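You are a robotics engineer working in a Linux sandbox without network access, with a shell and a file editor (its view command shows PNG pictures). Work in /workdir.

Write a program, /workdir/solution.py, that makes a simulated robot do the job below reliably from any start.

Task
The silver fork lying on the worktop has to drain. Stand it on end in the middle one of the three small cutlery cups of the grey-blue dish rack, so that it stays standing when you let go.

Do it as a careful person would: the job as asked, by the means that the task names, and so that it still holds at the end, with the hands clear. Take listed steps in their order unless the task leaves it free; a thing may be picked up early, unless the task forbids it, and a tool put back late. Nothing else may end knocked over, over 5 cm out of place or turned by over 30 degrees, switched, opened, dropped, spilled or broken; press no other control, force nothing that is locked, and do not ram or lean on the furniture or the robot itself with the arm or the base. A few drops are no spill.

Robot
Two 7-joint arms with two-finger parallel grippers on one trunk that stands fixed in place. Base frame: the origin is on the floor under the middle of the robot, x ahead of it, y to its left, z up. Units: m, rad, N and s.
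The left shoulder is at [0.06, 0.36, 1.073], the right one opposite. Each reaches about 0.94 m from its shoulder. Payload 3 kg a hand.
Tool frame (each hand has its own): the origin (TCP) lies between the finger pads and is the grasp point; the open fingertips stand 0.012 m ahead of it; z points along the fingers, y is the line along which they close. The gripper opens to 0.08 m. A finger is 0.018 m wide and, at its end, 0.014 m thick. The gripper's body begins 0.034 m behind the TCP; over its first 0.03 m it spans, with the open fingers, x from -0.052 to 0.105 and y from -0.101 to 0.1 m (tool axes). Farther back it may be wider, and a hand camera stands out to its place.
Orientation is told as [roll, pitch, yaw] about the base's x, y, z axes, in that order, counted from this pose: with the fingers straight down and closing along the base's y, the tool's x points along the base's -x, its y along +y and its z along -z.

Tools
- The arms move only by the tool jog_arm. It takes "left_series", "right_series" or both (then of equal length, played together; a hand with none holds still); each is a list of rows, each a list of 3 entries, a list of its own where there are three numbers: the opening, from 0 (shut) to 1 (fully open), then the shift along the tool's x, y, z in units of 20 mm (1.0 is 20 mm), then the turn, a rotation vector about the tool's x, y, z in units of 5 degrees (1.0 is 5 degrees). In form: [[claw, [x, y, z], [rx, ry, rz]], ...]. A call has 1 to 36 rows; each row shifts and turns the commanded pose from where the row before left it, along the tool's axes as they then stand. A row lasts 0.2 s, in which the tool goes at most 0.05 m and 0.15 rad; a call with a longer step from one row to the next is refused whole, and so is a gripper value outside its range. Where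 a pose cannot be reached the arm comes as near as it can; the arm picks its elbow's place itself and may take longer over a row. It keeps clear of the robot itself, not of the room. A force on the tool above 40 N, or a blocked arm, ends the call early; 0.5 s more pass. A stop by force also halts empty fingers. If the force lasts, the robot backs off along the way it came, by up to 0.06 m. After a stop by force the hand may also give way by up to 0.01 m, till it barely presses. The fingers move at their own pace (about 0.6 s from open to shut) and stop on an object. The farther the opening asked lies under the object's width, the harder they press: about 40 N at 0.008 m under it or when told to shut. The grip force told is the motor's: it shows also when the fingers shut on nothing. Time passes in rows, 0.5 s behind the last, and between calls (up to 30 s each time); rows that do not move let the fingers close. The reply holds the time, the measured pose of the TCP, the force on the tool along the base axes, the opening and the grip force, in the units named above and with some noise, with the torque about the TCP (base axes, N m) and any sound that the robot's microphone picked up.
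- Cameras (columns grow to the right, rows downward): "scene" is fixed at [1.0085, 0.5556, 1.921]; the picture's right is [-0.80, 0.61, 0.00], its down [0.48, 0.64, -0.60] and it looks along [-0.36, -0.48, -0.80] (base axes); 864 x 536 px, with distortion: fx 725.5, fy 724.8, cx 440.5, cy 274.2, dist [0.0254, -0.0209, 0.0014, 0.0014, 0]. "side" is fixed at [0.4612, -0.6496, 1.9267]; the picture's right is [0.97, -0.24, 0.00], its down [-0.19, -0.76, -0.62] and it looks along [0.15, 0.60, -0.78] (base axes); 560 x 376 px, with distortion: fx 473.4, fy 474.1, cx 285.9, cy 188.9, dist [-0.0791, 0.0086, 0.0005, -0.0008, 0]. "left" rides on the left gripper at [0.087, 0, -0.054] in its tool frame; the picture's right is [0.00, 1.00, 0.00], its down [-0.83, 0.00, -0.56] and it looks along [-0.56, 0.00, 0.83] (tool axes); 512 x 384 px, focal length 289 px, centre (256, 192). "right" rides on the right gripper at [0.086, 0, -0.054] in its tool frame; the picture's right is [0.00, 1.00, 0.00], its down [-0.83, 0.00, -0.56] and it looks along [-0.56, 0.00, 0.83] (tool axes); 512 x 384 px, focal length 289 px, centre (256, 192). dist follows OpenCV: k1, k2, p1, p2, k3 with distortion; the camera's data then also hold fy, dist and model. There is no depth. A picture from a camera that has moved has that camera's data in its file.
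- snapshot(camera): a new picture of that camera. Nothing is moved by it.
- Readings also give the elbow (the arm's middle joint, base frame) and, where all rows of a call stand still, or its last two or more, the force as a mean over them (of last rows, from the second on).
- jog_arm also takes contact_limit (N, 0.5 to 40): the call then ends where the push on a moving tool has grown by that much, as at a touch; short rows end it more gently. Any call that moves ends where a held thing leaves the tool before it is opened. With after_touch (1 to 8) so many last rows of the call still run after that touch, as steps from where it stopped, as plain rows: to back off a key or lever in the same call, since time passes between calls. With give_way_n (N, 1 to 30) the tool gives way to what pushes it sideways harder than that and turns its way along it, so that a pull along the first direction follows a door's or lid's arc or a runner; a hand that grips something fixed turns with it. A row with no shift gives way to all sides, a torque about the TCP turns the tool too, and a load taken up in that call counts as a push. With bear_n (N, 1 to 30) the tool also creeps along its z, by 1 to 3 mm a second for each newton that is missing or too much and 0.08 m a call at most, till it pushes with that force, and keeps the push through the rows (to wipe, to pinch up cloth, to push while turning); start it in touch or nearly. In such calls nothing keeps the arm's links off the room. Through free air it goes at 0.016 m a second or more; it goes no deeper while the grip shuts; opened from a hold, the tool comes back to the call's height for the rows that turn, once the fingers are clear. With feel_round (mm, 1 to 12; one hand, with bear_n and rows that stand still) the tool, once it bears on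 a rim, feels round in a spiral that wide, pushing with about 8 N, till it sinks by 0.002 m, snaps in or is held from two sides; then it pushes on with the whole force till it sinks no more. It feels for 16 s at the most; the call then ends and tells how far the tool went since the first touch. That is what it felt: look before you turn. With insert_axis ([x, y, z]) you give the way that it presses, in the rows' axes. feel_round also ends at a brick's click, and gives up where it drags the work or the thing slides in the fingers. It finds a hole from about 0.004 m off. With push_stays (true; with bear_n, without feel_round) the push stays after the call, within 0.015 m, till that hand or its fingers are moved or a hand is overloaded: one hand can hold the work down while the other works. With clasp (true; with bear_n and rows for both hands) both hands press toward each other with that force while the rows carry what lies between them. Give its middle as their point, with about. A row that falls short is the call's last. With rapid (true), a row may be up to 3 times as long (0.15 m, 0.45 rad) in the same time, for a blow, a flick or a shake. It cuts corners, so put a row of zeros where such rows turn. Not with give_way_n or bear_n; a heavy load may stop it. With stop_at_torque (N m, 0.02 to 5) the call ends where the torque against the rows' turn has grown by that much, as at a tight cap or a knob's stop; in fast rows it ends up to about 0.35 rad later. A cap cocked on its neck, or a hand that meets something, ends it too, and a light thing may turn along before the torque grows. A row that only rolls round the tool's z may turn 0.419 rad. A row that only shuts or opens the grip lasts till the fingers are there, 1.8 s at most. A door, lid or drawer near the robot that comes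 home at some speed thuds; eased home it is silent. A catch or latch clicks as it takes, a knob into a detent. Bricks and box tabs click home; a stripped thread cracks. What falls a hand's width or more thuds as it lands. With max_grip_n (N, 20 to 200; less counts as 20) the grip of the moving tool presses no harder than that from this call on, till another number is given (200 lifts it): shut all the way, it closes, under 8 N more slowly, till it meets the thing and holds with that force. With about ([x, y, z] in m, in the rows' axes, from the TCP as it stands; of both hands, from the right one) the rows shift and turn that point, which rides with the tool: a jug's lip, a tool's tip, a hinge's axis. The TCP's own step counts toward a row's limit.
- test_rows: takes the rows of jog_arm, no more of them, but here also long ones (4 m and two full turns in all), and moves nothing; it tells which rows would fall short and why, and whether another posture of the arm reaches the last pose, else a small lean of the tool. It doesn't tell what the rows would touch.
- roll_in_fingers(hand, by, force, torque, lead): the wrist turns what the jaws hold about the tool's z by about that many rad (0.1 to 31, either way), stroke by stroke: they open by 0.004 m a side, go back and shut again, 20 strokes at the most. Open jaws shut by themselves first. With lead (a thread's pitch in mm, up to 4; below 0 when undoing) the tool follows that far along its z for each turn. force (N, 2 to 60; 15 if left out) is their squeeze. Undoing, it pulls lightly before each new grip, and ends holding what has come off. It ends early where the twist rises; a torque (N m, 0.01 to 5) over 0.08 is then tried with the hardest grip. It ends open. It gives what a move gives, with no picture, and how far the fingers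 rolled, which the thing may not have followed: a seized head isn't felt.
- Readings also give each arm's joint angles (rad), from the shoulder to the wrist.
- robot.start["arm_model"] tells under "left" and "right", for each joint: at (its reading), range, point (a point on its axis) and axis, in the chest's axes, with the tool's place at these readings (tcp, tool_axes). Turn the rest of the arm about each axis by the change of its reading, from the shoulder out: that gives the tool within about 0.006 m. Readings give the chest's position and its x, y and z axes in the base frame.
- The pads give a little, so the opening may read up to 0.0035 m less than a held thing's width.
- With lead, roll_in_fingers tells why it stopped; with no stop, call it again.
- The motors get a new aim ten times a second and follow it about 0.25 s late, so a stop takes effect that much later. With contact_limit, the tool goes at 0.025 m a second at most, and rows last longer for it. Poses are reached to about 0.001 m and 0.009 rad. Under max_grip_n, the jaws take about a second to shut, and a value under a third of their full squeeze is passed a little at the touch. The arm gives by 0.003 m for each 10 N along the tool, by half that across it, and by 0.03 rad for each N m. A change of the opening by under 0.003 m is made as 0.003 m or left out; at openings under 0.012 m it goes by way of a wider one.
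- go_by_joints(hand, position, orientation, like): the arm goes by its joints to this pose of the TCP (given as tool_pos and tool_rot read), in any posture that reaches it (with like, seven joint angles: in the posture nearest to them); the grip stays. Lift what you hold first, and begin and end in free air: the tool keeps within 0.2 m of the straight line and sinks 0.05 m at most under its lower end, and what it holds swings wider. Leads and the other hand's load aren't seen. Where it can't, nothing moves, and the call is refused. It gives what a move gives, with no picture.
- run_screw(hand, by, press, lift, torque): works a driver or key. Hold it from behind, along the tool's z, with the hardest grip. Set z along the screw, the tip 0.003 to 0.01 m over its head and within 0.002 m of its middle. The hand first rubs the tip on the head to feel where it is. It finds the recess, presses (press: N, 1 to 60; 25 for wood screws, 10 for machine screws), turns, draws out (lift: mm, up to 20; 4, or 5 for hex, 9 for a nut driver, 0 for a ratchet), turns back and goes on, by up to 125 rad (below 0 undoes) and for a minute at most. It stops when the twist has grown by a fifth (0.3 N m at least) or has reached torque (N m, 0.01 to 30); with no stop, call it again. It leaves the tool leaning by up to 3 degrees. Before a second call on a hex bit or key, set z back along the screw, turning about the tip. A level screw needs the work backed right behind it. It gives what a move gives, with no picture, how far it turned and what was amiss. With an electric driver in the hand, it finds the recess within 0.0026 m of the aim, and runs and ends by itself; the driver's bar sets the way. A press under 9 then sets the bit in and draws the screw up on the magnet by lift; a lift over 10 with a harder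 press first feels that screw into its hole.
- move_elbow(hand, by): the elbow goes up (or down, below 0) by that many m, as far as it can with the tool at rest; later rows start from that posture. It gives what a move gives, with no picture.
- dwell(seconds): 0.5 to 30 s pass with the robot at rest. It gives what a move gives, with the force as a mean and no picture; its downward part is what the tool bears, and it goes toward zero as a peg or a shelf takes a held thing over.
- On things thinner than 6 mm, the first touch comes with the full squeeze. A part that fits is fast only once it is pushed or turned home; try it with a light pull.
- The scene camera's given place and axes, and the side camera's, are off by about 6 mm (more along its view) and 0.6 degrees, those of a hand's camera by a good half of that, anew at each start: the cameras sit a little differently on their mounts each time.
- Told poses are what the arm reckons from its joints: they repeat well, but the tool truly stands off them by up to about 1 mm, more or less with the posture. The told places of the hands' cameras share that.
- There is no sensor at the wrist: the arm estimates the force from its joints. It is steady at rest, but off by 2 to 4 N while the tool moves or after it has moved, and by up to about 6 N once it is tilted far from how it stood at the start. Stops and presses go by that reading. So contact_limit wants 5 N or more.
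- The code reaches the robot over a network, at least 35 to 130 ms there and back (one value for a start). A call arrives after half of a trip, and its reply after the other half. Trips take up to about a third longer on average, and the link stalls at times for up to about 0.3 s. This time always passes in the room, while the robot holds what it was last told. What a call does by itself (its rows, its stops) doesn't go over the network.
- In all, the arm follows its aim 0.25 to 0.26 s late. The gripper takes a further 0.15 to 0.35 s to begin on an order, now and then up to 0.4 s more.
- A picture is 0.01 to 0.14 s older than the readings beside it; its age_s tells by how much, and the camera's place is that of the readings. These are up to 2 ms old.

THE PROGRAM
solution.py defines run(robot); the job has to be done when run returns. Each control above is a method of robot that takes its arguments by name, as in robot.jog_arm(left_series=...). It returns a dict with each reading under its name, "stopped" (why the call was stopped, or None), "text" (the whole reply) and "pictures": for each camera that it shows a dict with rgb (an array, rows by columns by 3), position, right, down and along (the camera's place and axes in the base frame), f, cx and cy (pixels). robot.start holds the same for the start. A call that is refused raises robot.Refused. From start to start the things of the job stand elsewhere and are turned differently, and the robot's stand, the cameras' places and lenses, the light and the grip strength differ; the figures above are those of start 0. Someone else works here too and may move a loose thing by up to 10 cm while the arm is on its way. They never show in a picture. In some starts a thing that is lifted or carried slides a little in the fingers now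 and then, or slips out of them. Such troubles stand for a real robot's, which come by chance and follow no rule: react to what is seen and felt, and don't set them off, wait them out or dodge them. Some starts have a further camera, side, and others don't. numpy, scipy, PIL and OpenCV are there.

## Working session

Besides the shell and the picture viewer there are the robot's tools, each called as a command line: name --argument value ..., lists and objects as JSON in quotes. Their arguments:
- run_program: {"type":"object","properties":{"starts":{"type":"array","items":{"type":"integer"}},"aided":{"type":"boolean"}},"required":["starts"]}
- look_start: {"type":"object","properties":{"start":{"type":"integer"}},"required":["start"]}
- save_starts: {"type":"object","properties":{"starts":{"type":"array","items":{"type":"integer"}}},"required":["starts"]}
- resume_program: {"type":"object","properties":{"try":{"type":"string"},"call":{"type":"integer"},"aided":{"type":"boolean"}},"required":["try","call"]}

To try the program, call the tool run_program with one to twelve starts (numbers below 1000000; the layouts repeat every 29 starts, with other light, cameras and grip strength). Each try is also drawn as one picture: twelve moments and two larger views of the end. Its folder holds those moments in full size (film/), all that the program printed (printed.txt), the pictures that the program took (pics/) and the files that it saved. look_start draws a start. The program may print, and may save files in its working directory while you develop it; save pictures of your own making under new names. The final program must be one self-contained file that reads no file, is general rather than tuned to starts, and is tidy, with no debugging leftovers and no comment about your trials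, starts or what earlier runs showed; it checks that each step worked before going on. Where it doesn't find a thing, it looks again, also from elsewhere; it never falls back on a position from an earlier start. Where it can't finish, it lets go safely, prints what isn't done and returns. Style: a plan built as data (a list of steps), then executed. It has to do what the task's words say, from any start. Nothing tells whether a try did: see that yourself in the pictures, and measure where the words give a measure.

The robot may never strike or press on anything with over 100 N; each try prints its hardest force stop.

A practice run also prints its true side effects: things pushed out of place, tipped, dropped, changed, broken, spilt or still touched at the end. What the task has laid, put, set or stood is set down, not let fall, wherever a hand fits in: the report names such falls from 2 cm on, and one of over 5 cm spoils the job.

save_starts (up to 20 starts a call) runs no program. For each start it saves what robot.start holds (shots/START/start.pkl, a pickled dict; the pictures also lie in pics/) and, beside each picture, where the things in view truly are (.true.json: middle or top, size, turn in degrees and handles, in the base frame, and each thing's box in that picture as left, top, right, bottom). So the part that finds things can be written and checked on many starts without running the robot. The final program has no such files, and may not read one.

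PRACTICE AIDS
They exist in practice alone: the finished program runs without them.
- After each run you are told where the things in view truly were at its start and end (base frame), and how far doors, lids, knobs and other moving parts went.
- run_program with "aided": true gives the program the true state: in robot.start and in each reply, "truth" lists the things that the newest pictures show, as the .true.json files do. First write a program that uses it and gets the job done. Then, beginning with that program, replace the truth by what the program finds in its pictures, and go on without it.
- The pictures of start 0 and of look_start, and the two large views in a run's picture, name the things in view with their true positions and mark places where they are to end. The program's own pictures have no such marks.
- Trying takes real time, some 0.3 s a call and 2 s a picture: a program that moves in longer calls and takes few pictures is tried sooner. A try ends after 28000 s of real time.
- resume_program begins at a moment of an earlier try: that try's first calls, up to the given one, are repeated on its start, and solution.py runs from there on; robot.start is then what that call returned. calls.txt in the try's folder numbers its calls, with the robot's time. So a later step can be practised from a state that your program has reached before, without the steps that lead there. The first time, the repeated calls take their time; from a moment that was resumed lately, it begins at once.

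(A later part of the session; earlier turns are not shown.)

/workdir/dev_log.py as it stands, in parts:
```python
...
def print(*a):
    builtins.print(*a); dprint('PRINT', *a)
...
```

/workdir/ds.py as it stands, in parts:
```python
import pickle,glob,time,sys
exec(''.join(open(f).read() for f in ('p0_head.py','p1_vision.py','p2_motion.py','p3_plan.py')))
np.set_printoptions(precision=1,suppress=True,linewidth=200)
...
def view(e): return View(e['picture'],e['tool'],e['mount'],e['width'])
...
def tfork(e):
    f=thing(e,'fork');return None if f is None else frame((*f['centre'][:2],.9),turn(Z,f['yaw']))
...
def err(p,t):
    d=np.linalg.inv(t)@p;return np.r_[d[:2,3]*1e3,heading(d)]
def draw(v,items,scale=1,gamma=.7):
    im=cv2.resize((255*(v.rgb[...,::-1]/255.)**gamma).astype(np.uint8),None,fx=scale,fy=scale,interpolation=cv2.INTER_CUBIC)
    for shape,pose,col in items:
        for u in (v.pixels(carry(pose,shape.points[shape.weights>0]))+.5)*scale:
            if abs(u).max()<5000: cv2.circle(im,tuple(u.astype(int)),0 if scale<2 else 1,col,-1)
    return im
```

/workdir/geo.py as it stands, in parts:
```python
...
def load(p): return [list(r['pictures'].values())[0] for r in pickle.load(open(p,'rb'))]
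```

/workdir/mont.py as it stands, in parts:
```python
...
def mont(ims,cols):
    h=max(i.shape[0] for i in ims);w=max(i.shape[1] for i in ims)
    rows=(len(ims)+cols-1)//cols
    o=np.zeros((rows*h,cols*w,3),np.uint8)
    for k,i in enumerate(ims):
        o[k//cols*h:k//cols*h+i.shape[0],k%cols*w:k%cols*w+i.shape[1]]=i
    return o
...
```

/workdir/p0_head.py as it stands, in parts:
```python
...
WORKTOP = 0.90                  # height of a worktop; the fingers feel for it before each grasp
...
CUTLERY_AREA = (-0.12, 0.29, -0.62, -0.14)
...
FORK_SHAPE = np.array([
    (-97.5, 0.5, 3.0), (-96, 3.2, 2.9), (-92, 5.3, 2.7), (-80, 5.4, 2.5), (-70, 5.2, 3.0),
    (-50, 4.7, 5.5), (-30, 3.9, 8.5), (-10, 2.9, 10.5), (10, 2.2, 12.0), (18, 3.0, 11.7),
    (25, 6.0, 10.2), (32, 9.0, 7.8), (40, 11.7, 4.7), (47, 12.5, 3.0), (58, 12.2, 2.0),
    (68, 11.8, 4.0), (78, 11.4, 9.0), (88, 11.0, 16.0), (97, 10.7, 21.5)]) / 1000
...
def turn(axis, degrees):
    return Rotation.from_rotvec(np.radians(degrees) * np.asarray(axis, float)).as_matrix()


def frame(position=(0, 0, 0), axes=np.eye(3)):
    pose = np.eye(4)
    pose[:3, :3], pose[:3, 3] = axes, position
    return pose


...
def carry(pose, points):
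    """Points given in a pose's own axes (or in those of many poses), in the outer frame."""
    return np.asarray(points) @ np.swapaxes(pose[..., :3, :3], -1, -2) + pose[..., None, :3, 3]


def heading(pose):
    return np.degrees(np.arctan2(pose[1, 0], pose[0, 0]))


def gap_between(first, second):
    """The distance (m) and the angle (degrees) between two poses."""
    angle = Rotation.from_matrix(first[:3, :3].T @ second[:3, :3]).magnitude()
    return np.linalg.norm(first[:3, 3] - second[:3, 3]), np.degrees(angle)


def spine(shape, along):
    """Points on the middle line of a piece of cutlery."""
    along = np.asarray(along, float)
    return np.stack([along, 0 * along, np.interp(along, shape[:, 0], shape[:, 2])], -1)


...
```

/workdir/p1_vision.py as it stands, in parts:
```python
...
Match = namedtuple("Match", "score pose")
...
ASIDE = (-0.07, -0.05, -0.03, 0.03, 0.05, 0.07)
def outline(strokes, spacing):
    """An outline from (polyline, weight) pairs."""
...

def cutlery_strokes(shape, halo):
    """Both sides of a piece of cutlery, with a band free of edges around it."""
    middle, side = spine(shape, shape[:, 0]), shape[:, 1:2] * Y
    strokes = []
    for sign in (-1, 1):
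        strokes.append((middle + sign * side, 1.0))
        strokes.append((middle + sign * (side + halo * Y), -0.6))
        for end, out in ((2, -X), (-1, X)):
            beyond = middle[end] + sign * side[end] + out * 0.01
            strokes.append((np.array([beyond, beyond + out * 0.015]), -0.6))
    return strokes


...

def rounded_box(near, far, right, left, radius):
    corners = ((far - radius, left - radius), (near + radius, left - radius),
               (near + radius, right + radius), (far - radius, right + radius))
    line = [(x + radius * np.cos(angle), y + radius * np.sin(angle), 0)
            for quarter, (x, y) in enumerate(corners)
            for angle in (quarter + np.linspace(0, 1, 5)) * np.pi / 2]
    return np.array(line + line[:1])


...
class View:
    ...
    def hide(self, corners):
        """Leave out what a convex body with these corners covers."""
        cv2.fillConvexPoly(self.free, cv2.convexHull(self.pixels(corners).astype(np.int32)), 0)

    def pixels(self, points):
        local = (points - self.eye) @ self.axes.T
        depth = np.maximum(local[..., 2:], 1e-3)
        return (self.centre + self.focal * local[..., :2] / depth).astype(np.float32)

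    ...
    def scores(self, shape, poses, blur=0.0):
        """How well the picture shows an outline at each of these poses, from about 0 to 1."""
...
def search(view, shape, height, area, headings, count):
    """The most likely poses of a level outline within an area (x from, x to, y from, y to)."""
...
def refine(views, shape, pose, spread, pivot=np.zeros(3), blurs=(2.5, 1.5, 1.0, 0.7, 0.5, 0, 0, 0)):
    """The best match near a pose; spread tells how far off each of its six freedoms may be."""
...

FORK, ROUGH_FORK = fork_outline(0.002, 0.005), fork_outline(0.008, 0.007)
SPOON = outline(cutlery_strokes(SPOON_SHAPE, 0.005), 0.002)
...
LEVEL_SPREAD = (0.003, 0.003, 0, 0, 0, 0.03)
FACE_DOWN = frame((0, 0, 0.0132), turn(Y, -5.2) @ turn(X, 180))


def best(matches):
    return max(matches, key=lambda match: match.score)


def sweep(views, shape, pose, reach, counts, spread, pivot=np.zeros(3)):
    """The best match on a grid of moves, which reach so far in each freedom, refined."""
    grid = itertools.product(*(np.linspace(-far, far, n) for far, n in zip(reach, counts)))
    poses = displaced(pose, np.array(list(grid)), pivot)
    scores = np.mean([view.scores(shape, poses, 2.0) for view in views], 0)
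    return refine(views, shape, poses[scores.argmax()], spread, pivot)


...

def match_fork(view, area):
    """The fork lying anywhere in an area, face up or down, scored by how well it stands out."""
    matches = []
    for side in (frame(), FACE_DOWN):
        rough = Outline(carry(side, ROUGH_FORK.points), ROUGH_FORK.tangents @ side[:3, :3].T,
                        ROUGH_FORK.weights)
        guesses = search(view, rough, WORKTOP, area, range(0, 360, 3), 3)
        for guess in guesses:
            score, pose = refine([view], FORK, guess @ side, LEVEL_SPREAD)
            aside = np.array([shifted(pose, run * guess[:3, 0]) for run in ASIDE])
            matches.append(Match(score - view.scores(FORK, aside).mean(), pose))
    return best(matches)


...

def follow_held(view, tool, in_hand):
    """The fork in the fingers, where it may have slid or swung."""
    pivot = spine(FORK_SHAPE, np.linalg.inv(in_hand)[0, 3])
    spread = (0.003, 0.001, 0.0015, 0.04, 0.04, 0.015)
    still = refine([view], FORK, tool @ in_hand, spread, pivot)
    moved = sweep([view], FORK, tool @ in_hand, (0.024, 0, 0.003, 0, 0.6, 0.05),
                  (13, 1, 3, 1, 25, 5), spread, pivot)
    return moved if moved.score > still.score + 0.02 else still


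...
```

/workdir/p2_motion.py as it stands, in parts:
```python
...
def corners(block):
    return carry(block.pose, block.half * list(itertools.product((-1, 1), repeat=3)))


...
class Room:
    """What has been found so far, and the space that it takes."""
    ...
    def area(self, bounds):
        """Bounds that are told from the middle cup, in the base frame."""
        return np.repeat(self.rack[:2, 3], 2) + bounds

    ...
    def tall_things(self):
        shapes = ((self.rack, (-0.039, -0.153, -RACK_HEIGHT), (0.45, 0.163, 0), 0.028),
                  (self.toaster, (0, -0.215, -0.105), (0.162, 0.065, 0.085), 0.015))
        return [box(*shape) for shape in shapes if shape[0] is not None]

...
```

View /workdir/v/a.png

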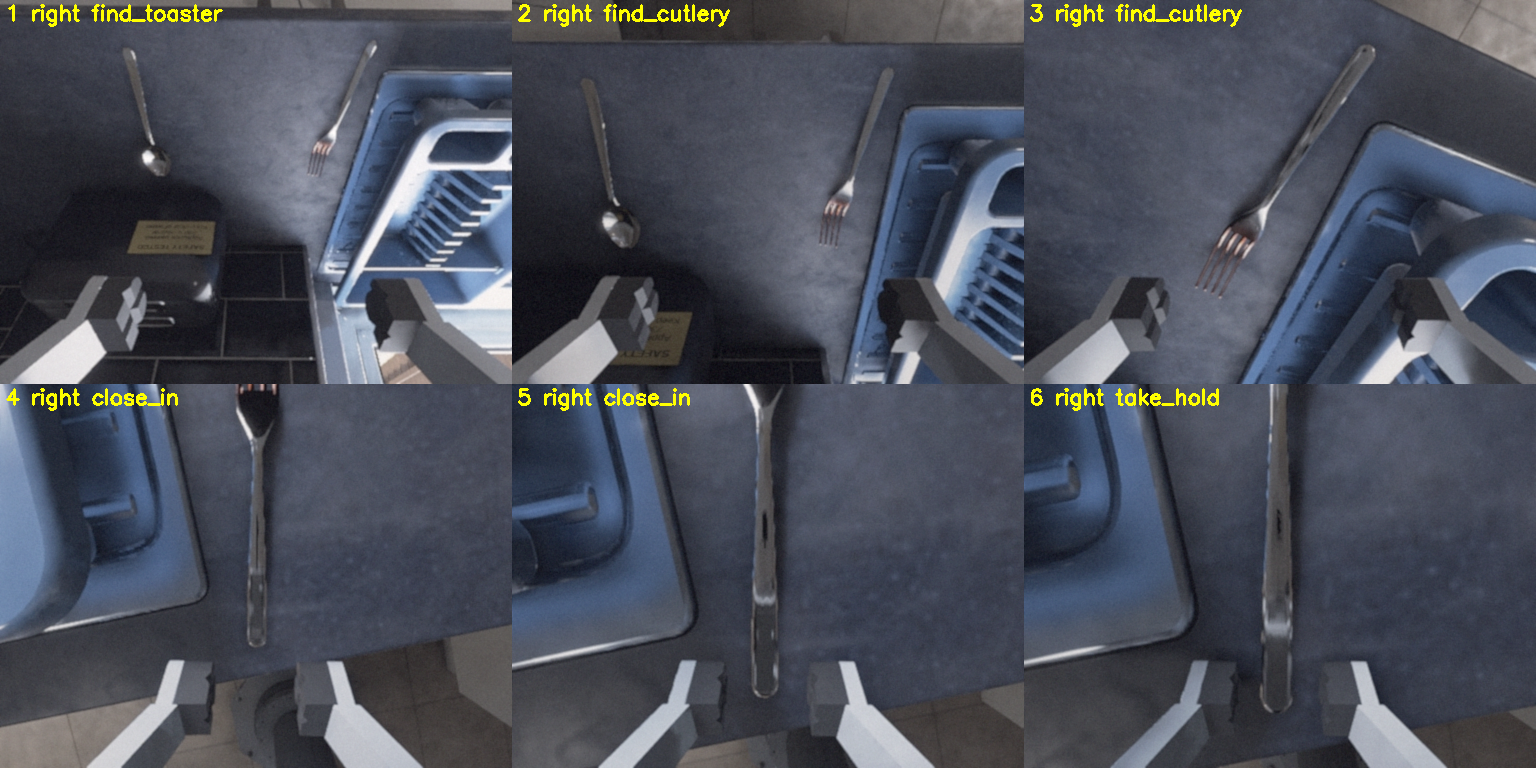

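```bash
cd /workdir && python - <<'E'
s=open('p1_vision.py').read()
a=s.index('def cutlery_strokes');b=s.index('def rounded_box')
s=s[:a]+'''def cutlery_strokes(shape, halo, across=Y):
    """Both sides of a piece of cutlery, with a band free of edges around it."""
    middle, half = spine(shape, shape[:, 0]), shape[:, 1:2]
    strokes = []
    for sign in (-1, 1):
        strokes.append((middle + sign * half * Y, 1.0))
        strokes.append((middle + sign * (half + halo) * across, -0.6))
        for end, out in ((2, -X), (-1, X)):
            beyond = middle[end] + sign * half[end] * Y + out * 0.01
            strokes.append((np.array([beyond, beyond + out * 0.015]), -0.6))
    return strokes


def fork_outline(side, spacing=0.002, halo=0.005):
    """The outline of the fork as it lies on one of its sides."""
    strokes = cutlery_strokes(FORK_SHAPE, halo, side[1, :3])
    along = np.linspace(0.052, 0.097, 6)
    for sign in (-1, 1):
        for root, tip in ((0.0018, 0.0023), (0.0054, 0.0043), (0.0090, 0.0088)):
            offset = sign * np.linspace(root, tip, len(along))[:, None] * Y
            strokes.append((spine(FORK_SHAPE, along) + offset, 0.6))
    for gap in (-0.0072, 0, 0.0072):
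        strokes.append((spine(FORK_SHAPE, 0.0512) + np.outer((gap - 0.0015, gap + 0.0015), Y), 1.5))
    return outline([(carry(side, line), weight) for line, weight in strokes], spacing)


'''+s[b:]
s=s.replace("FORK, ROUGH_FORK = fork_outline(0.002, 0.005), fork_outline(0.008, 0.007)","FORK = fork_outline(frame())")
s=s.replace('''FACE_DOWN = frame((0, 0, 0.0132), turn(Y, -5.2) @ turn(X, 180))
''','''# The ways in which the fork can lie: face up, face down, and on either edge.
FLAT = (frame(), frame((0, 0, 0.0132), turn(Y, -5.2) @ turn(X, 180)))
ON_EDGE = tuple(frame((0, 0, 0.0102), turn(Y, -3) @ turn(X, roll)) for roll in (-102, 102))
''')
a=s.index('def match_fork');b=s.index('def follow_held')
s=s[:a]+'''def match_fork(view, area, sides):
    """The fork lying anywhere in an area, scored by how well it stands out."""
    matches = []
    for side in sides:
        shape, rough = fork_outline(side), fork_outline(side, 0.008, 0.007)
        for guess in search(view, rough, WORKTOP, area, range(0, 360, 3), 3):
            score, pose = refine([view], shape, guess, LEVEL_SPREAD)
            aside = view.scores(shape, np.array([pose @ frame(run * X) for run in ASIDE]))
            matches.append(Match(score - aside.mean(), pose @ side))
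    return best(matches)


def follow_lying(view, fork):
    """The fork on the worktop, near where it was."""
    side = np.linalg.inv(footing(fork)) @ fork
    score, pose = sweep([view], fork_outline(side), footing(fork), (0.018, 0.012, 0, 0, 0, 0.12),
                        (9, 17, 1, 1, 1, 13), (0.002, 0.001, 0, 0, 0, 0.015))
    return Match(score, pose @ side)


'''+s[b:]
open('p1_vision.py','w').write(s)
s=open('p0_head.py').read()
s=s.replace('''def gap_between(first''','''def footing(pose):
    """The level pose on the worktop that lies under a pose and heads the same way."""
    return frame((*pose[:2, 3], WORKTOP), turn(Z, heading(pose)))


def gap_between(first''')
open('p0_head.py','w').write(s)
E
cat > t19.py <<'E'
from ds import *
L=pickle.load(open('runs/013_start16/log.pkl','rb'))
F=tfork(L[10]);vs=[view(L[k]) for k in (10,12,13)]
ims=[]
for side in ON_EDGE:
    ms=[follow_lying(v,F@side) for v in vs];print([round(m.score,2) for m in ms])
    sh=fork_outline(side)
    m=refine(vs,sh,footing(ms[0].pose),(.002,.002,.002,.08,.02,.02));P=m.pose@side;S=np.linalg.inv(footing(P))@P
    print('%.2f'%m.score,S[:3,3]*1e3,Rotation.from_matrix(S[:3,:3]).as_euler('xyz',degrees=True))
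    for v in vs:
        im=draw(v,[(sh,m.pose,(0,255,0))],3);c=(v.pixels(P[None,:3,3])[0]*3).astype(int);im=cv2.copyMakeBorder(im,250,250,250,250,0);ims.append(im[c[1]+50:c[1]+450,c[0]:c[0]+500])
cv2.imwrite('v/a.png',mont(ims,3))
for k in (10,12,13,11):
    v=view(L[k]);room=Room();room.rack=L[k]['room']['rack'];room.toaster=L[k]['room']['toaster']
    for b in room.tall_things(): v.hide(corners(b))
    for sides in (FLAT,ON_EDGE):
        m=match_fork(v,room.area(CUTLERY_AREA),sides);print(k,'%.2f'%m.score,err(m.pose,F),m.pose[2,1])
E
python t19.py
```

```text
[np.float64(0.36), np.float64(0.22), np.float64(0.29)]
0.29 [-0.   0.   9.5] [-99.6  -3.1   0. ]
[np.float64(0.63), np.float64(0.7), np.float64(0.51)]
0.60 [ 0.   0.  10.6] [103.9  -4.4  -0. ]
10 0.32 [207.2  59.4 129.5] 0.0
10 0.55 [ 1.7 14.5  0.5] 0.976807083442103
12 0.23 [-165.9   61.2  -47.7] 0.0
12 0.66 [-3.6 13.5  2.2] 0.9768070834421032
13 0.22 [-194.    62.9  123.4] 0.0
13 0.43 [-0.6 12.8  3. ] 0.976807083442103
11 0.43 [ 6.8  4.8 -4.9] 0.0
11 0.65 [-1.2 13.8  0.2] 0.976807083442103
```

View /workdir/v/a.png

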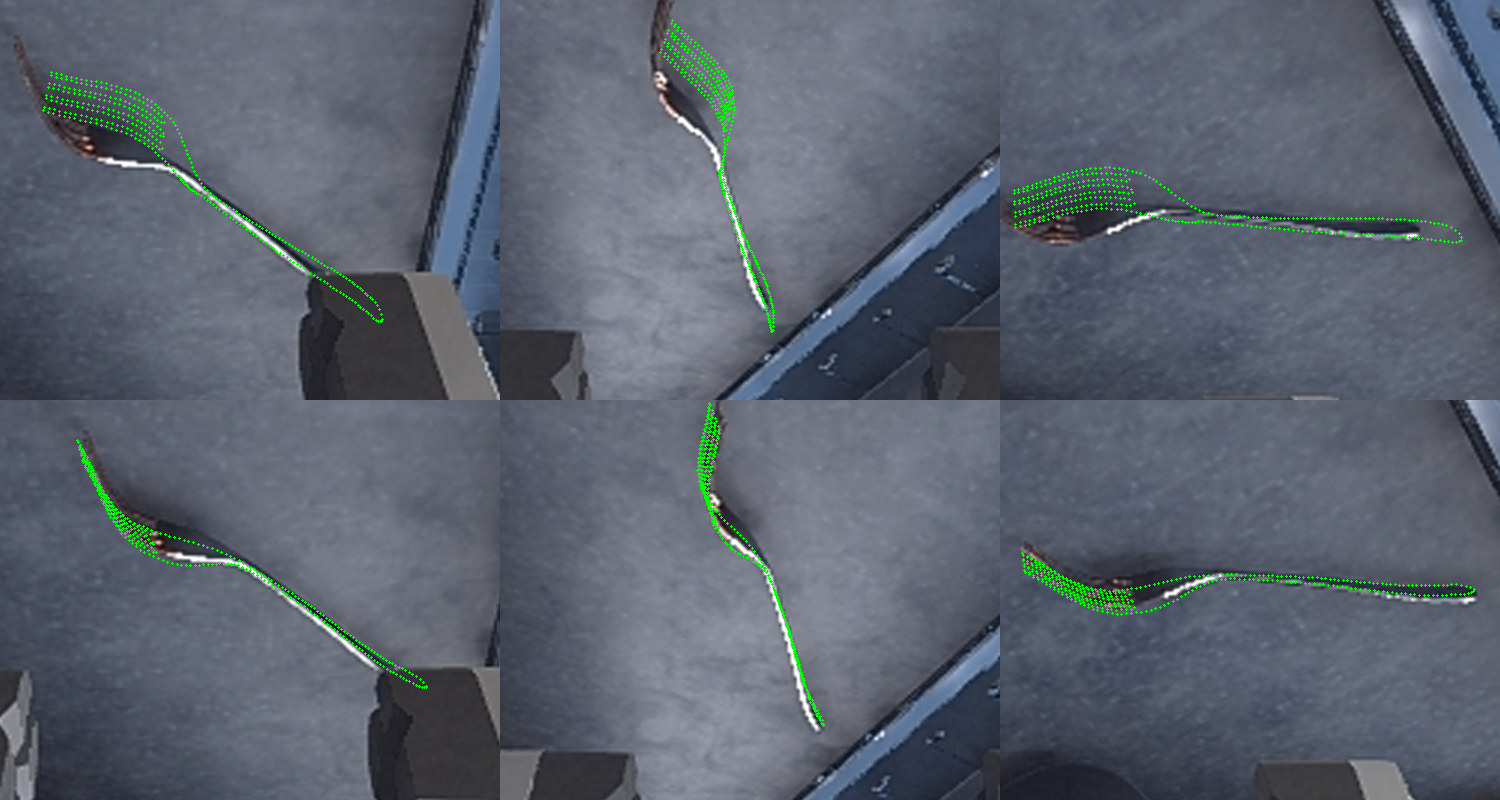

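```bash
cd /workdir && ls && wc -l p*.py && cat p0_head.py p1_vision.py
```

```text
bak
base.py
dev_log.py
dev_truth.py
ds.py
dv.sh
ev.py
geo.py
kin.py
lay.py
mk.sh
mont.py
p0_head.py
p1_vision.py
p2_motion.py
p3_plan.py
p4_job.py
pics
runs
sh.py
shots
solution.py
start0
summ.py
t1.py
t10.py
t11.py
t12.py
t13.py
t14.py
t15.py
t16.py
t17.py
t18.py
t19.py
t2.py
t3.py
t4.py
t5.py
t6.py
t7.py
t8.py
t9.py
v
  101 p0_head.py
  296 p1_vision.py
  196 p2_motion.py
  197 p3_plan.py
  294 p4_job.py
 1084 total
"""Stand the fork on end in the middle cutlery cup of the dish rack.

The hand cameras find the rack, the toaster, the spoon and the fork by matching
their outlines to the pictures. From what is seen a plan is built, as a list of
steps, and then executed. A fork that lies badly is first nudged or turned on
the worktop. When a step's check fails, the robot looks again and plans anew.
"""
import itertools
from collections import namedtuple

import cv2
import numpy as np
from scipy.spatial.transform import Rotation

X, Y, Z = np.eye(3)
FINGERS_DOWN = np.diag([-1.0, 1.0, -1.0])
WORKTOP = 0.90                  # height of a worktop; the fingers feel for it before each grasp
RACK_HEIGHT = 0.088
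CUP_DEPTH = 0.085
LABEL_HEIGHT = 0.105            # of the middle of the yellow label on the toaster
HANDS = ("left", "right")
CAMERA_MOUNT = np.array([0.0866, 0.0, -0.053])
FULL_OPENING = 0.08
EMPTY = 0.0025                  # shut fingers that read less than this hold nothing
ROUNDS = 12                     # of looking, planning and doing, at the most

# Looks for a hand camera, tried in turn: its place, its bearing and its dip.
RACK_LOOKS = (((0.52, 0.20, 1.28), 0, 56), ((0.47, 0.10, 1.30), 0, 56),
              ((0.50, 0.32, 1.30), 0, 56), ((0.58, 0.18, 1.33), 0, 56))
# The places of these are told from the middle cup.
CUP_LOOKS = (((-0.13, 0.23, 0.19), -60, 28), ((-0.04, 0.24, 0.20), -80, 30))
TOASTER_LOOKS = (((-0.20, -0.33, 0.26), 0, 44), ((-0.16, -0.38, 0.20), -10, 40))
FORK_LOOKS = (((-0.11, -0.31, 0.20), 0, 62), ((-0.10, -0.42, 0.22), 35, 56),
              ((-0.01, -0.27, 0.18), 0, 56), ((-0.10, -0.22, 0.22), -35, 60))
# Where the things beside the rack are sought, from the middle cup: x from, to and y from, to.
CUTLERY_AREA = (-0.12, 0.29, -0.62, -0.14)
TOASTER_AREA = (0.05, 0.33, -0.70, -0.20)

# Shapes of the cutlery lying face up, in mm: place along it, half width, height.
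FORK_SHAPE = np.array([
    (-97.5, 0.5, 3.0), (-96, 3.2, 2.9), (-92, 5.3, 2.7), (-80, 5.4, 2.5), (-70, 5.2, 3.0),
    (-50, 4.7, 5.5), (-30, 3.9, 8.5), (-10, 2.9, 10.5), (10, 2.2, 12.0), (18, 3.0, 11.7),
    (25, 6.0, 10.2), (32, 9.0, 7.8), (40, 11.7, 4.7), (47, 12.5, 3.0), (58, 12.2, 2.0),
    (68, 11.8, 4.0), (78, 11.4, 9.0), (88, 11.0, 16.0), (97, 10.7, 21.5)]) / 1000
SPOON_SHAPE = np.array([
    (-94.5, 0.5, 3.0), (-92, 4.0, 3.0), (-86, 6.0, 3.0), (-60, 5.7, 6.0), (-30, 4.7, 11.0),
    (0, 3.4, 16.0), (20, 2.5, 17.0), (34, 2.6, 15.0), (39, 4.0, 14.0), (44, 11.0, 13.0),
    (52, 16.5, 13.0), (65, 19.5, 13.0), (78, 17.0, 13.0), (88, 11.5, 13.0),
    (94.5, 4.0, 13.0)]) / 1000


class Setback(Exception):
    """A step did not work; the robot has to look again and plan anew."""


# ---------------------------------------------------------------- geometry

def turn(axis, degrees):
    return Rotation.from_rotvec(np.radians(degrees) * np.asarray(axis, float)).as_matrix()


def frame(position=(0, 0, 0), axes=np.eye(3)):
    pose = np.eye(4)
    pose[:3, :3], pose[:3, 3] = axes, position
    return pose


def shifted(pose, by):
    return frame(by) @ pose


def carry(pose, points):
    """Points given in a pose's own axes (or in those of many poses), in the outer frame."""
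    return np.asarray(points) @ np.swapaxes(pose[..., :3, :3], -1, -2) + pose[..., None, :3, 3]


def heading(pose):
    return np.degrees(np.arctan2(pose[1, 0], pose[0, 0]))


def footing(pose):
    """The level pose on the worktop that lies under a pose and heads the same way."""
    return frame((*pose[:2, 3], WORKTOP), turn(Z, heading(pose)))


def gap_between(first, second):
    """The distance (m) and the angle (degrees) between two poses."""
    angle = Rotation.from_matrix(first[:3, :3].T @ second[:3, :3]).magnitude()
    return np.linalg.norm(first[:3, 3] - second[:3, 3]), np.degrees(angle)


def spine(shape, along):
    """Points on the middle line of a piece of cutlery."""
    along = np.asarray(along, float)
    return np.stack([along, 0 * along, np.interp(along, shape[:, 0], shape[:, 2])], -1)


def half_width(shape, along):
    return np.interp(along, shape[:, 0], shape[:, 1])


# ---------------------------------------------------------------- vision

# Short pieces of line that a picture should show (weight above 0) or not show (below 0).
Outline = namedtuple("Outline", "points tangents weights")
Match = namedtuple("Match", "score pose")

# The edges of a fully open finger that its hand's camera sees, in mm in the tool frame.
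FINGER_EDGES = (
    ((9, 40, 2.4), (9, 40, -4.7), (9, 48.9, -4.7), (9, 48.9, 10.3)),
    ((9, 40, 10.3), (9, 53.7, 10.3), (9, 53.9, -4.7), (9.5, 62.1, -15)),
    ((9, 40, -4.7), (-9, 40, -4.7), (-9, 48.5, -4.7), (-9.5, 52.2, -13.2)),
    ((9.5, 56.3, -18.6), (9, 47.6, -5.2), (-9, 48.5, -4.7)))
# The corners of a shut finger's tip and of its shank, with a little to spare.
FINGER_PARTS = [np.array([(x, y, z) for x in (-10, 10) for y, z in section]) / 1000 for section in (
    ((-1, 12), (15, 12), (15, -5), (-1, -5)), ((7, -4), (15, -4), (30, -26), (18, -26)))]
# A thing's outline stops fitting when it is slid this far lengthwise; mere long edges fit on.
ASIDE = (-0.07, -0.05, -0.03, 0.03, 0.05, 0.07)


def outline(strokes, spacing):
    """An outline from (polyline, weight) pairs."""
    points, tangents, weights = [], [], []
    for line, weight in strokes:
        run = np.r_[0, np.cumsum(np.linalg.norm(np.diff(line, axis=0), axis=1))]
        marks = np.linspace(0, run[-1], max(2, round(run[-1] / spacing) + 1))
        ends = np.stack([np.interp(marks, run, column) for column in np.transpose(line)], -1)
        steps = np.diff(ends, axis=0)
        lengths = np.linalg.norm(steps, axis=1)
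        points.append(ends[:-1] + steps / 2)
        tangents.append(steps / lengths[:, None])
        weights.append(weight * lengths)
    weights = np.concatenate(weights)
    return Outline(np.vstack(points), np.vstack(tangents), weights / weights[weights > 0].sum())


def cutlery_strokes(shape, halo, across=Y):
    """Both sides of a piece of cutlery, with a band free of edges around it."""
    middle, half = spine(shape, shape[:, 0]), shape[:, 1:2]
    strokes = []
    for sign in (-1, 1):
        strokes.append((middle + sign * half * Y, 1.0))
        strokes.append((middle + sign * (half + halo) * across, -0.6))
        for end, out in ((2, -X), (-1, X)):
            beyond = middle[end] + sign * half[end] * Y + out * 0.01
            strokes.append((np.array([beyond, beyond + out * 0.015]), -0.6))
    return strokes


def fork_outline(side, spacing=0.002, halo=0.005):
    """The outline of the fork as it lies on one of its sides."""
    strokes = cutlery_strokes(FORK_SHAPE, halo, side[1, :3])
    along = np.linspace(0.052, 0.097, 6)
    for sign in (-1, 1):
        for root, tip in ((0.0018, 0.0023), (0.0054, 0.0043), (0.0090, 0.0088)):
            offset = sign * np.linspace(root, tip, len(along))[:, None] * Y
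            strokes.append((spine(FORK_SHAPE, along) + offset, 0.6))
    for gap in (-0.0072, 0, 0.0072):
        strokes.append((spine(FORK_SHAPE, 0.0512) + np.outer((gap - 0.0015, gap + 0.0015), Y), 1.5))
    return outline([(carry(side, line), weight) for line, weight in strokes], spacing)


def rounded_box(near, far, right, left, radius):
    corners = ((far - radius, left - radius), (near + radius, left - radius),
               (near + radius, right + radius), (far - radius, right + radius))
    line = [(x + radius * np.cos(angle), y + radius * np.sin(angle), 0)
            for quarter, (x, y) in enumerate(corners)
            for angle in (quarter + np.linspace(0, 1, 5)) * np.pi / 2]
    return np.array(line + line[:1])


def rack_outline(spacing):
    """The rim of the rack's near end, about the middle of the middle cup's mouth."""
    strokes = [(rounded_box(-0.0235, 0.0235, right, left, 0.013), 1.0)
               for right, left in ((-0.133, -0.048), (-0.035, 0.035), (0.050, 0.138))]
    strokes.append((rounded_box(-0.036, 0.12, -0.151, 0.158, 0.028)[4:16][1:-1], 0.6))
    strokes.append((rounded_box(0.032, 0.12, -0.132, 0.141, 0.022)[4:16][1:-1], 0.6))
    return outline(strokes, spacing)


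def edge_field(rgb, valid, blur):
    """For each pixel, how clearly an edge runs there, with its doubled angle as a 2-vector."""
    logs = cv2.GaussianBlur(np.log(rgb.astype(np.float32) + 16), (0, 0), blur)
    tensor = 0
    for channel in (logs.mean(2), logs[..., 0] - logs[..., 2]):
        dx, dy = (cv2.Sobel(channel, cv2.CV_32F, *order) for order in ((1, 0), (0, 1)))
        energy = dx * dx + dy * dy
        grain = np.percentile(energy[valid], 40) + 1e-4
        tensor = tensor + np.dstack([dy * dy - dx * dx, -2 * dx * dy, energy]) / grain
    return (tensor[..., :2] / (tensor[..., 2:] + 30) * valid[..., None]).astype(np.float32)


class View:
    """A picture of a hand camera; least is the share of an outline that a full score needs in it."""

    def __init__(self, picture, tool, mount=CAMERA_MOUNT, opening=None, least=0.75):
        self.rgb, self.least = np.asarray(picture["rgb"]), least
        self.eye = carry(tool, [mount])[0]
        self.axes = np.array([picture[name] for name in ("right", "down", "along")])
        self.focal = picture["f"]
        self.centre = np.array([picture["cx"], picture["cy"]]) - 0.5
        self.free = np.pad(np.ones(np.array(self.rgb.shape[:2]) - 6, np.uint8), 3)
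        for side in (Y, -Y) if opening is not None else ():
            for part in FINGER_PARTS:
                self.hide(carry(tool, part * (X + side + Z) + side * opening / 2))
        self.edges = edge_field(self.rgb, self.free > 0, 0.8)

    def hide(self, corners):
        """Leave out what a convex body with these corners covers."""
        cv2.fillConvexPoly(self.free, cv2.convexHull(self.pixels(corners).astype(np.int32)), 0)

    def pixels(self, points):
        local = (points - self.eye) @ self.axes.T
        depth = np.maximum(local[..., 2:], 1e-3)
        return (self.centre + self.focal * local[..., :2] / depth).astype(np.float32)

    def shows(self, pixels):
        return cv2.remap(self.free, pixels, None, cv2.INTER_NEAREST) > 0

    def scores(self, shape, poses, blur=0.0):
        """How well the picture shows an outline at each of these poses, from about 0 to 1."""
        field = cv2.GaussianBlur(self.edges, (0, 0), blur) if blur else self.edges
        at = self.pixels(carry(poses, shape.points))
        run = self.pixels(carry(poses, shape.points + 0.001 * shape.tangents)) - at
        angle = 2 * np.arctan2(run[..., 1], run[..., 0])
        found = cv2.remap(field, at, None, cv2.INTER_LINEAR)
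        agreement = found[..., 0] * np.cos(angle) + found[..., 1] * np.sin(angle)
        agreement = np.where(shape.weights < 0, np.maximum(agreement, 0), agreement)
        seen = self.shows(at) * shape.weights
        return (agreement * seen).sum(-1) / np.maximum(np.maximum(seen, 0).sum(-1), self.least)

    def share(self, shape, pose):
        """How much of an outline lies in the open part of the picture."""
        return self.shows(self.pixels(carry(pose[None], shape.points)))[0] @ shape.weights.clip(0)


def search(view, shape, height, area, headings, count):
    """The most likely poses of a level outline within an area (x from, x to, y from, y to)."""
    cell, pad, bins, layer = 0.002, 90, 12, 0.0045
    xs, ys = (np.arange(low - pad * cell, high + pad * cell, cell / 2)
              for low, high in (area[:2], area[2:]))
    levels = np.round((shape.points[:, 2] - shape.points[:, 2].min()) / layer).astype(int)
    maps = {}
    for level in set(levels):
        z = height + shape.points[levels == level, 2].mean()
        plane = np.stack(np.broadcast_arrays(xs[None], ys[:, None], z), -1)
        at = view.pixels(plane)
        flat = cv2.remap(view.rgb, at, None, cv2.INTER_LINEAR, borderMode=cv2.BORDER_REPLICATE)
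        field = cv2.GaussianBlur(edge_field(flat, view.shows(at), 1.0), (0, 0), 1.2)[::2, ::2]
        for k in range(bins):
            angle = 2 * np.pi * k / bins
            maps[level, k] = field @ np.float32([np.cos(angle), np.sin(angle)])
    rows, columns = (n - 2 * pad for n in field.shape[:2])
    top, top_heading = np.full((rows, columns), -1.0), np.zeros((rows, columns))
    for degrees in headings:
        axes = turn(Z, degrees)
        offsets = np.round(shape.points @ axes.T / cell).astype(int) + pad
        tangents = shape.tangents @ axes.T
        slots = np.round(np.arctan2(tangents[:, 1], tangents[:, 0]) / np.pi * bins).astype(int)
        total = np.zeros((rows, columns), np.float32)
        for (i, j, _), level, k, weight in zip(offsets, levels, slots % bins, shape.weights):
            total = cv2.scaleAdd(maps[level, k][j:j + rows, i:i + columns], weight, total)
        total -= np.mean([cv2.warpAffine(total, np.c_[np.eye(2), run / cell * axes[:2, 0]],
                                         (columns, rows)) for run in ASIDE], 0)
        top_heading[total > top] = degrees
        top = np.maximum(top, total)
    poses = []
    for _ in range(count):
        j, i = np.unravel_index(top.argmax(), top.shape)
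        poses.append(frame((xs[2 * (i + pad)], ys[2 * (j + pad)], height),
                           turn(Z, top_heading[j, i])))
        top[max(0, j - 4):j + 5, max(0, i - 4):i + 5] = -1
    return poses


def displaced(pose, moves, pivot):
    """A pose moved by each row of moves: a shift and a rotation vector in its own axes."""
    steps = np.tile(np.eye(4), (len(moves), 1, 1))
    steps[:, :3, :3] = Rotation.from_rotvec(moves[:, 3:]).as_matrix()
    steps[:, :3, 3] = moves[:, :3] + pivot - steps[:, :3, :3] @ pivot
    return pose @ steps


def refine(views, shape, pose, spread, pivot=np.zeros(3), blurs=(2.5, 1.5, 1.0, 0.7, 0.5, 0, 0, 0)):
    """The best match near a pose; spread tells how far off each of its six freedoms may be."""
    random = np.random.default_rng(0)
    spread = np.asarray(spread, float)
    mean, root = np.zeros(6), np.eye(6)
    for blur in blurs:
        draws = np.vstack([mean, mean + random.normal(size=(400, 6)) @ root.T])
        poses = displaced(pose, draws * spread, pivot)
        scores = np.mean([view.scores(shape, poses, blur) for view in views], 0)
        order = np.argsort(0.004 * (draws[:, spread > 0] ** 2).sum(1) - scores)
        mean = draws[order[0]]
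        elite = draws[order[:30]] - mean
        root = np.linalg.cholesky(elite.T @ elite / len(elite) + 1e-4 * np.eye(6))
    return Match(scores[order[0]], poses[order[0]])


FORK = fork_outline(frame())
SPOON = outline(cutlery_strokes(SPOON_SHAPE, 0.005), 0.002)
ROUGH_SPOON = outline(cutlery_strokes(SPOON_SHAPE, 0.007), 0.008)
RACK, ROUGH_RACK = rack_outline(0.003), rack_outline(0.012)
LABEL = outline([(rounded_box(-0.027, 0.027, -0.06, 0.06, 0.001)[:, ::-1], 1.0)], 0.003)
FINGERS = outline([(np.array(edge) * (1, sign, 1) / 1000, 1.0)
                   for edge in FINGER_EDGES for sign in (-1, 1)], 0.0015)
LEVEL_SPREAD = (0.003, 0.003, 0, 0, 0, 0.03)
# The ways in which the fork can lie: face up, face down, and on either edge.
FLAT = (frame(), frame((0, 0, 0.0132), turn(Y, -5.2) @ turn(X, 180)))
ON_EDGE = tuple(frame((0, 0, 0.0102), turn(Y, -3) @ turn(X, roll)) for roll in (-102, 102))


def best(matches):
    return max(matches, key=lambda match: match.score)


def sweep(views, shape, pose, reach, counts, spread, pivot=np.zeros(3)):
    """The best match on a grid of moves, which reach so far in each freedom, refined."""
    grid = itertools.product(*(np.linspace(-far, far, n) for far, n in zip(reach, counts)))
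    poses = displaced(pose, np.array(list(grid)), pivot)
    scores = np.mean([view.scores(shape, poses, 2.0) for view in views], 0)
    return refine(views, shape, poses[scores.argmax()], spread, pivot)


def camera_mount(picture, tool):
    """Where a hand's camera sits in its tool frame, as its own open fingers show it."""
    match = sweep([View(picture, tool)], FINGERS, tool, (0.012,) * 3 + (0,) * 3,
                  (17, 17, 17, 1, 1, 1), (0.001,) * 3 + (0,) * 3)
    return CAMERA_MOUNT - (np.linalg.inv(tool) @ match.pose)[:3, 3] * (match.score > 0.45)


def match_rack(view):
    guesses = search(view, ROUGH_RACK, WORKTOP + RACK_HEIGHT, (0.5, 0.95, -0.1, 0.45),
                     range(-30, 31, 2), 3)
    return best(refine([view], RACK, guess, LEVEL_SPREAD) for guess in guesses)


def follow_rack(view, rack):
    """The rack, near where it was."""
    return sweep([view], RACK, rack, (0.012, 0.012, 0, 0, 0, 0.04), (9, 9, 1, 1, 1, 5), LEVEL_SPREAD)


def match_toaster(view, area):
    """The toaster's place, told by the middle of the yellow label on its front."""
    xs, ys = np.arange(area[0], area[1], 0.003), np.arange(area[2], area[3], 0.003)
    plane = np.stack(np.broadcast_arrays(xs[None], ys[:, None], WORKTOP + LABEL_HEIGHT), -1)
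    at = view.pixels(plane)
    red, green, blue = cv2.split(cv2.remap(view.rgb, at, None, cv2.INTER_LINEAR) + np.float32(8))
    yellow = cv2.blur(np.log(np.minimum(red, 1.15 * green) / blue) * view.shows(at), (11, 35))
    guess = frame(plane[np.unravel_index(yellow.argmax(), yellow.shape)])
    return sweep([view], LABEL, guess, (0.03, 0.03, 0, 0, 0, 0.1), (21, 21, 1, 1, 1, 5),
                 LEVEL_SPREAD)


def match_spoon(view, area):
    guesses = search(view, ROUGH_SPOON, WORKTOP, area, range(0, 360, 3), 3)
    return best(refine([view], SPOON, guess, LEVEL_SPREAD) for guess in guesses)


def match_fork(view, area, sides):
    """The fork lying anywhere in an area, scored by how well it stands out."""
    matches = []
    for side in sides:
        shape, rough = fork_outline(side), fork_outline(side, 0.008, 0.007)
        for guess in search(view, rough, WORKTOP, area, range(0, 360, 3), 3):
            score, pose = refine([view], shape, guess, LEVEL_SPREAD)
            aside = view.scores(shape, np.array([pose @ frame(run * X) for run in ASIDE]))
            matches.append(Match(score - aside.mean(), pose @ side))
    return best(matches)


def follow_lying(view, fork):
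    """The fork on the worktop, near where it was."""
    side = np.linalg.inv(footing(fork)) @ fork
    score, pose = sweep([view], fork_outline(side), footing(fork), (0.018, 0.012, 0, 0, 0, 0.12),
                        (9, 17, 1, 1, 1, 13), (0.002, 0.001, 0, 0, 0, 0.015))
    return Match(score, pose @ side)


def follow_held(view, tool, in_hand):
    """The fork in the fingers, where it may have slid or swung."""
    pivot = spine(FORK_SHAPE, np.linalg.inv(in_hand)[0, 3])
    spread = (0.003, 0.001, 0.0015, 0.04, 0.04, 0.015)
    still = refine([view], FORK, tool @ in_hand, spread, pivot)
    moved = sweep([view], FORK, tool @ in_hand, (0.024, 0, 0.003, 0, 0.6, 0.05),
                  (13, 1, 3, 1, 25, 5), spread, pivot)
    return moved if moved.score > still.score + 0.02 else still


def match_standing(views, upright):
    """The part above the rim of a fork that was let go upright in the cup and may lean now."""
    free = carry(upright, FORK.points)[:, 2] > WORKTOP + RACK_HEIGHT + 0.01
    shape = Outline(FORK.points[free], FORK.tangents[free],
                    FORK.weights[free] / FORK.weights[free].clip(0).sum())
    foot = spine(FORK_SHAPE, -0.097 * np.sign(upright[2, 0]))
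    return sweep(views, shape, upright, (0, 0.016, 0.008, 0, 0.35, 0.35), (1, 5, 3, 1, 25, 25),
                 (0.003, 0.003, 0.003, 0.2, 0.02, 0.02), foot)
```

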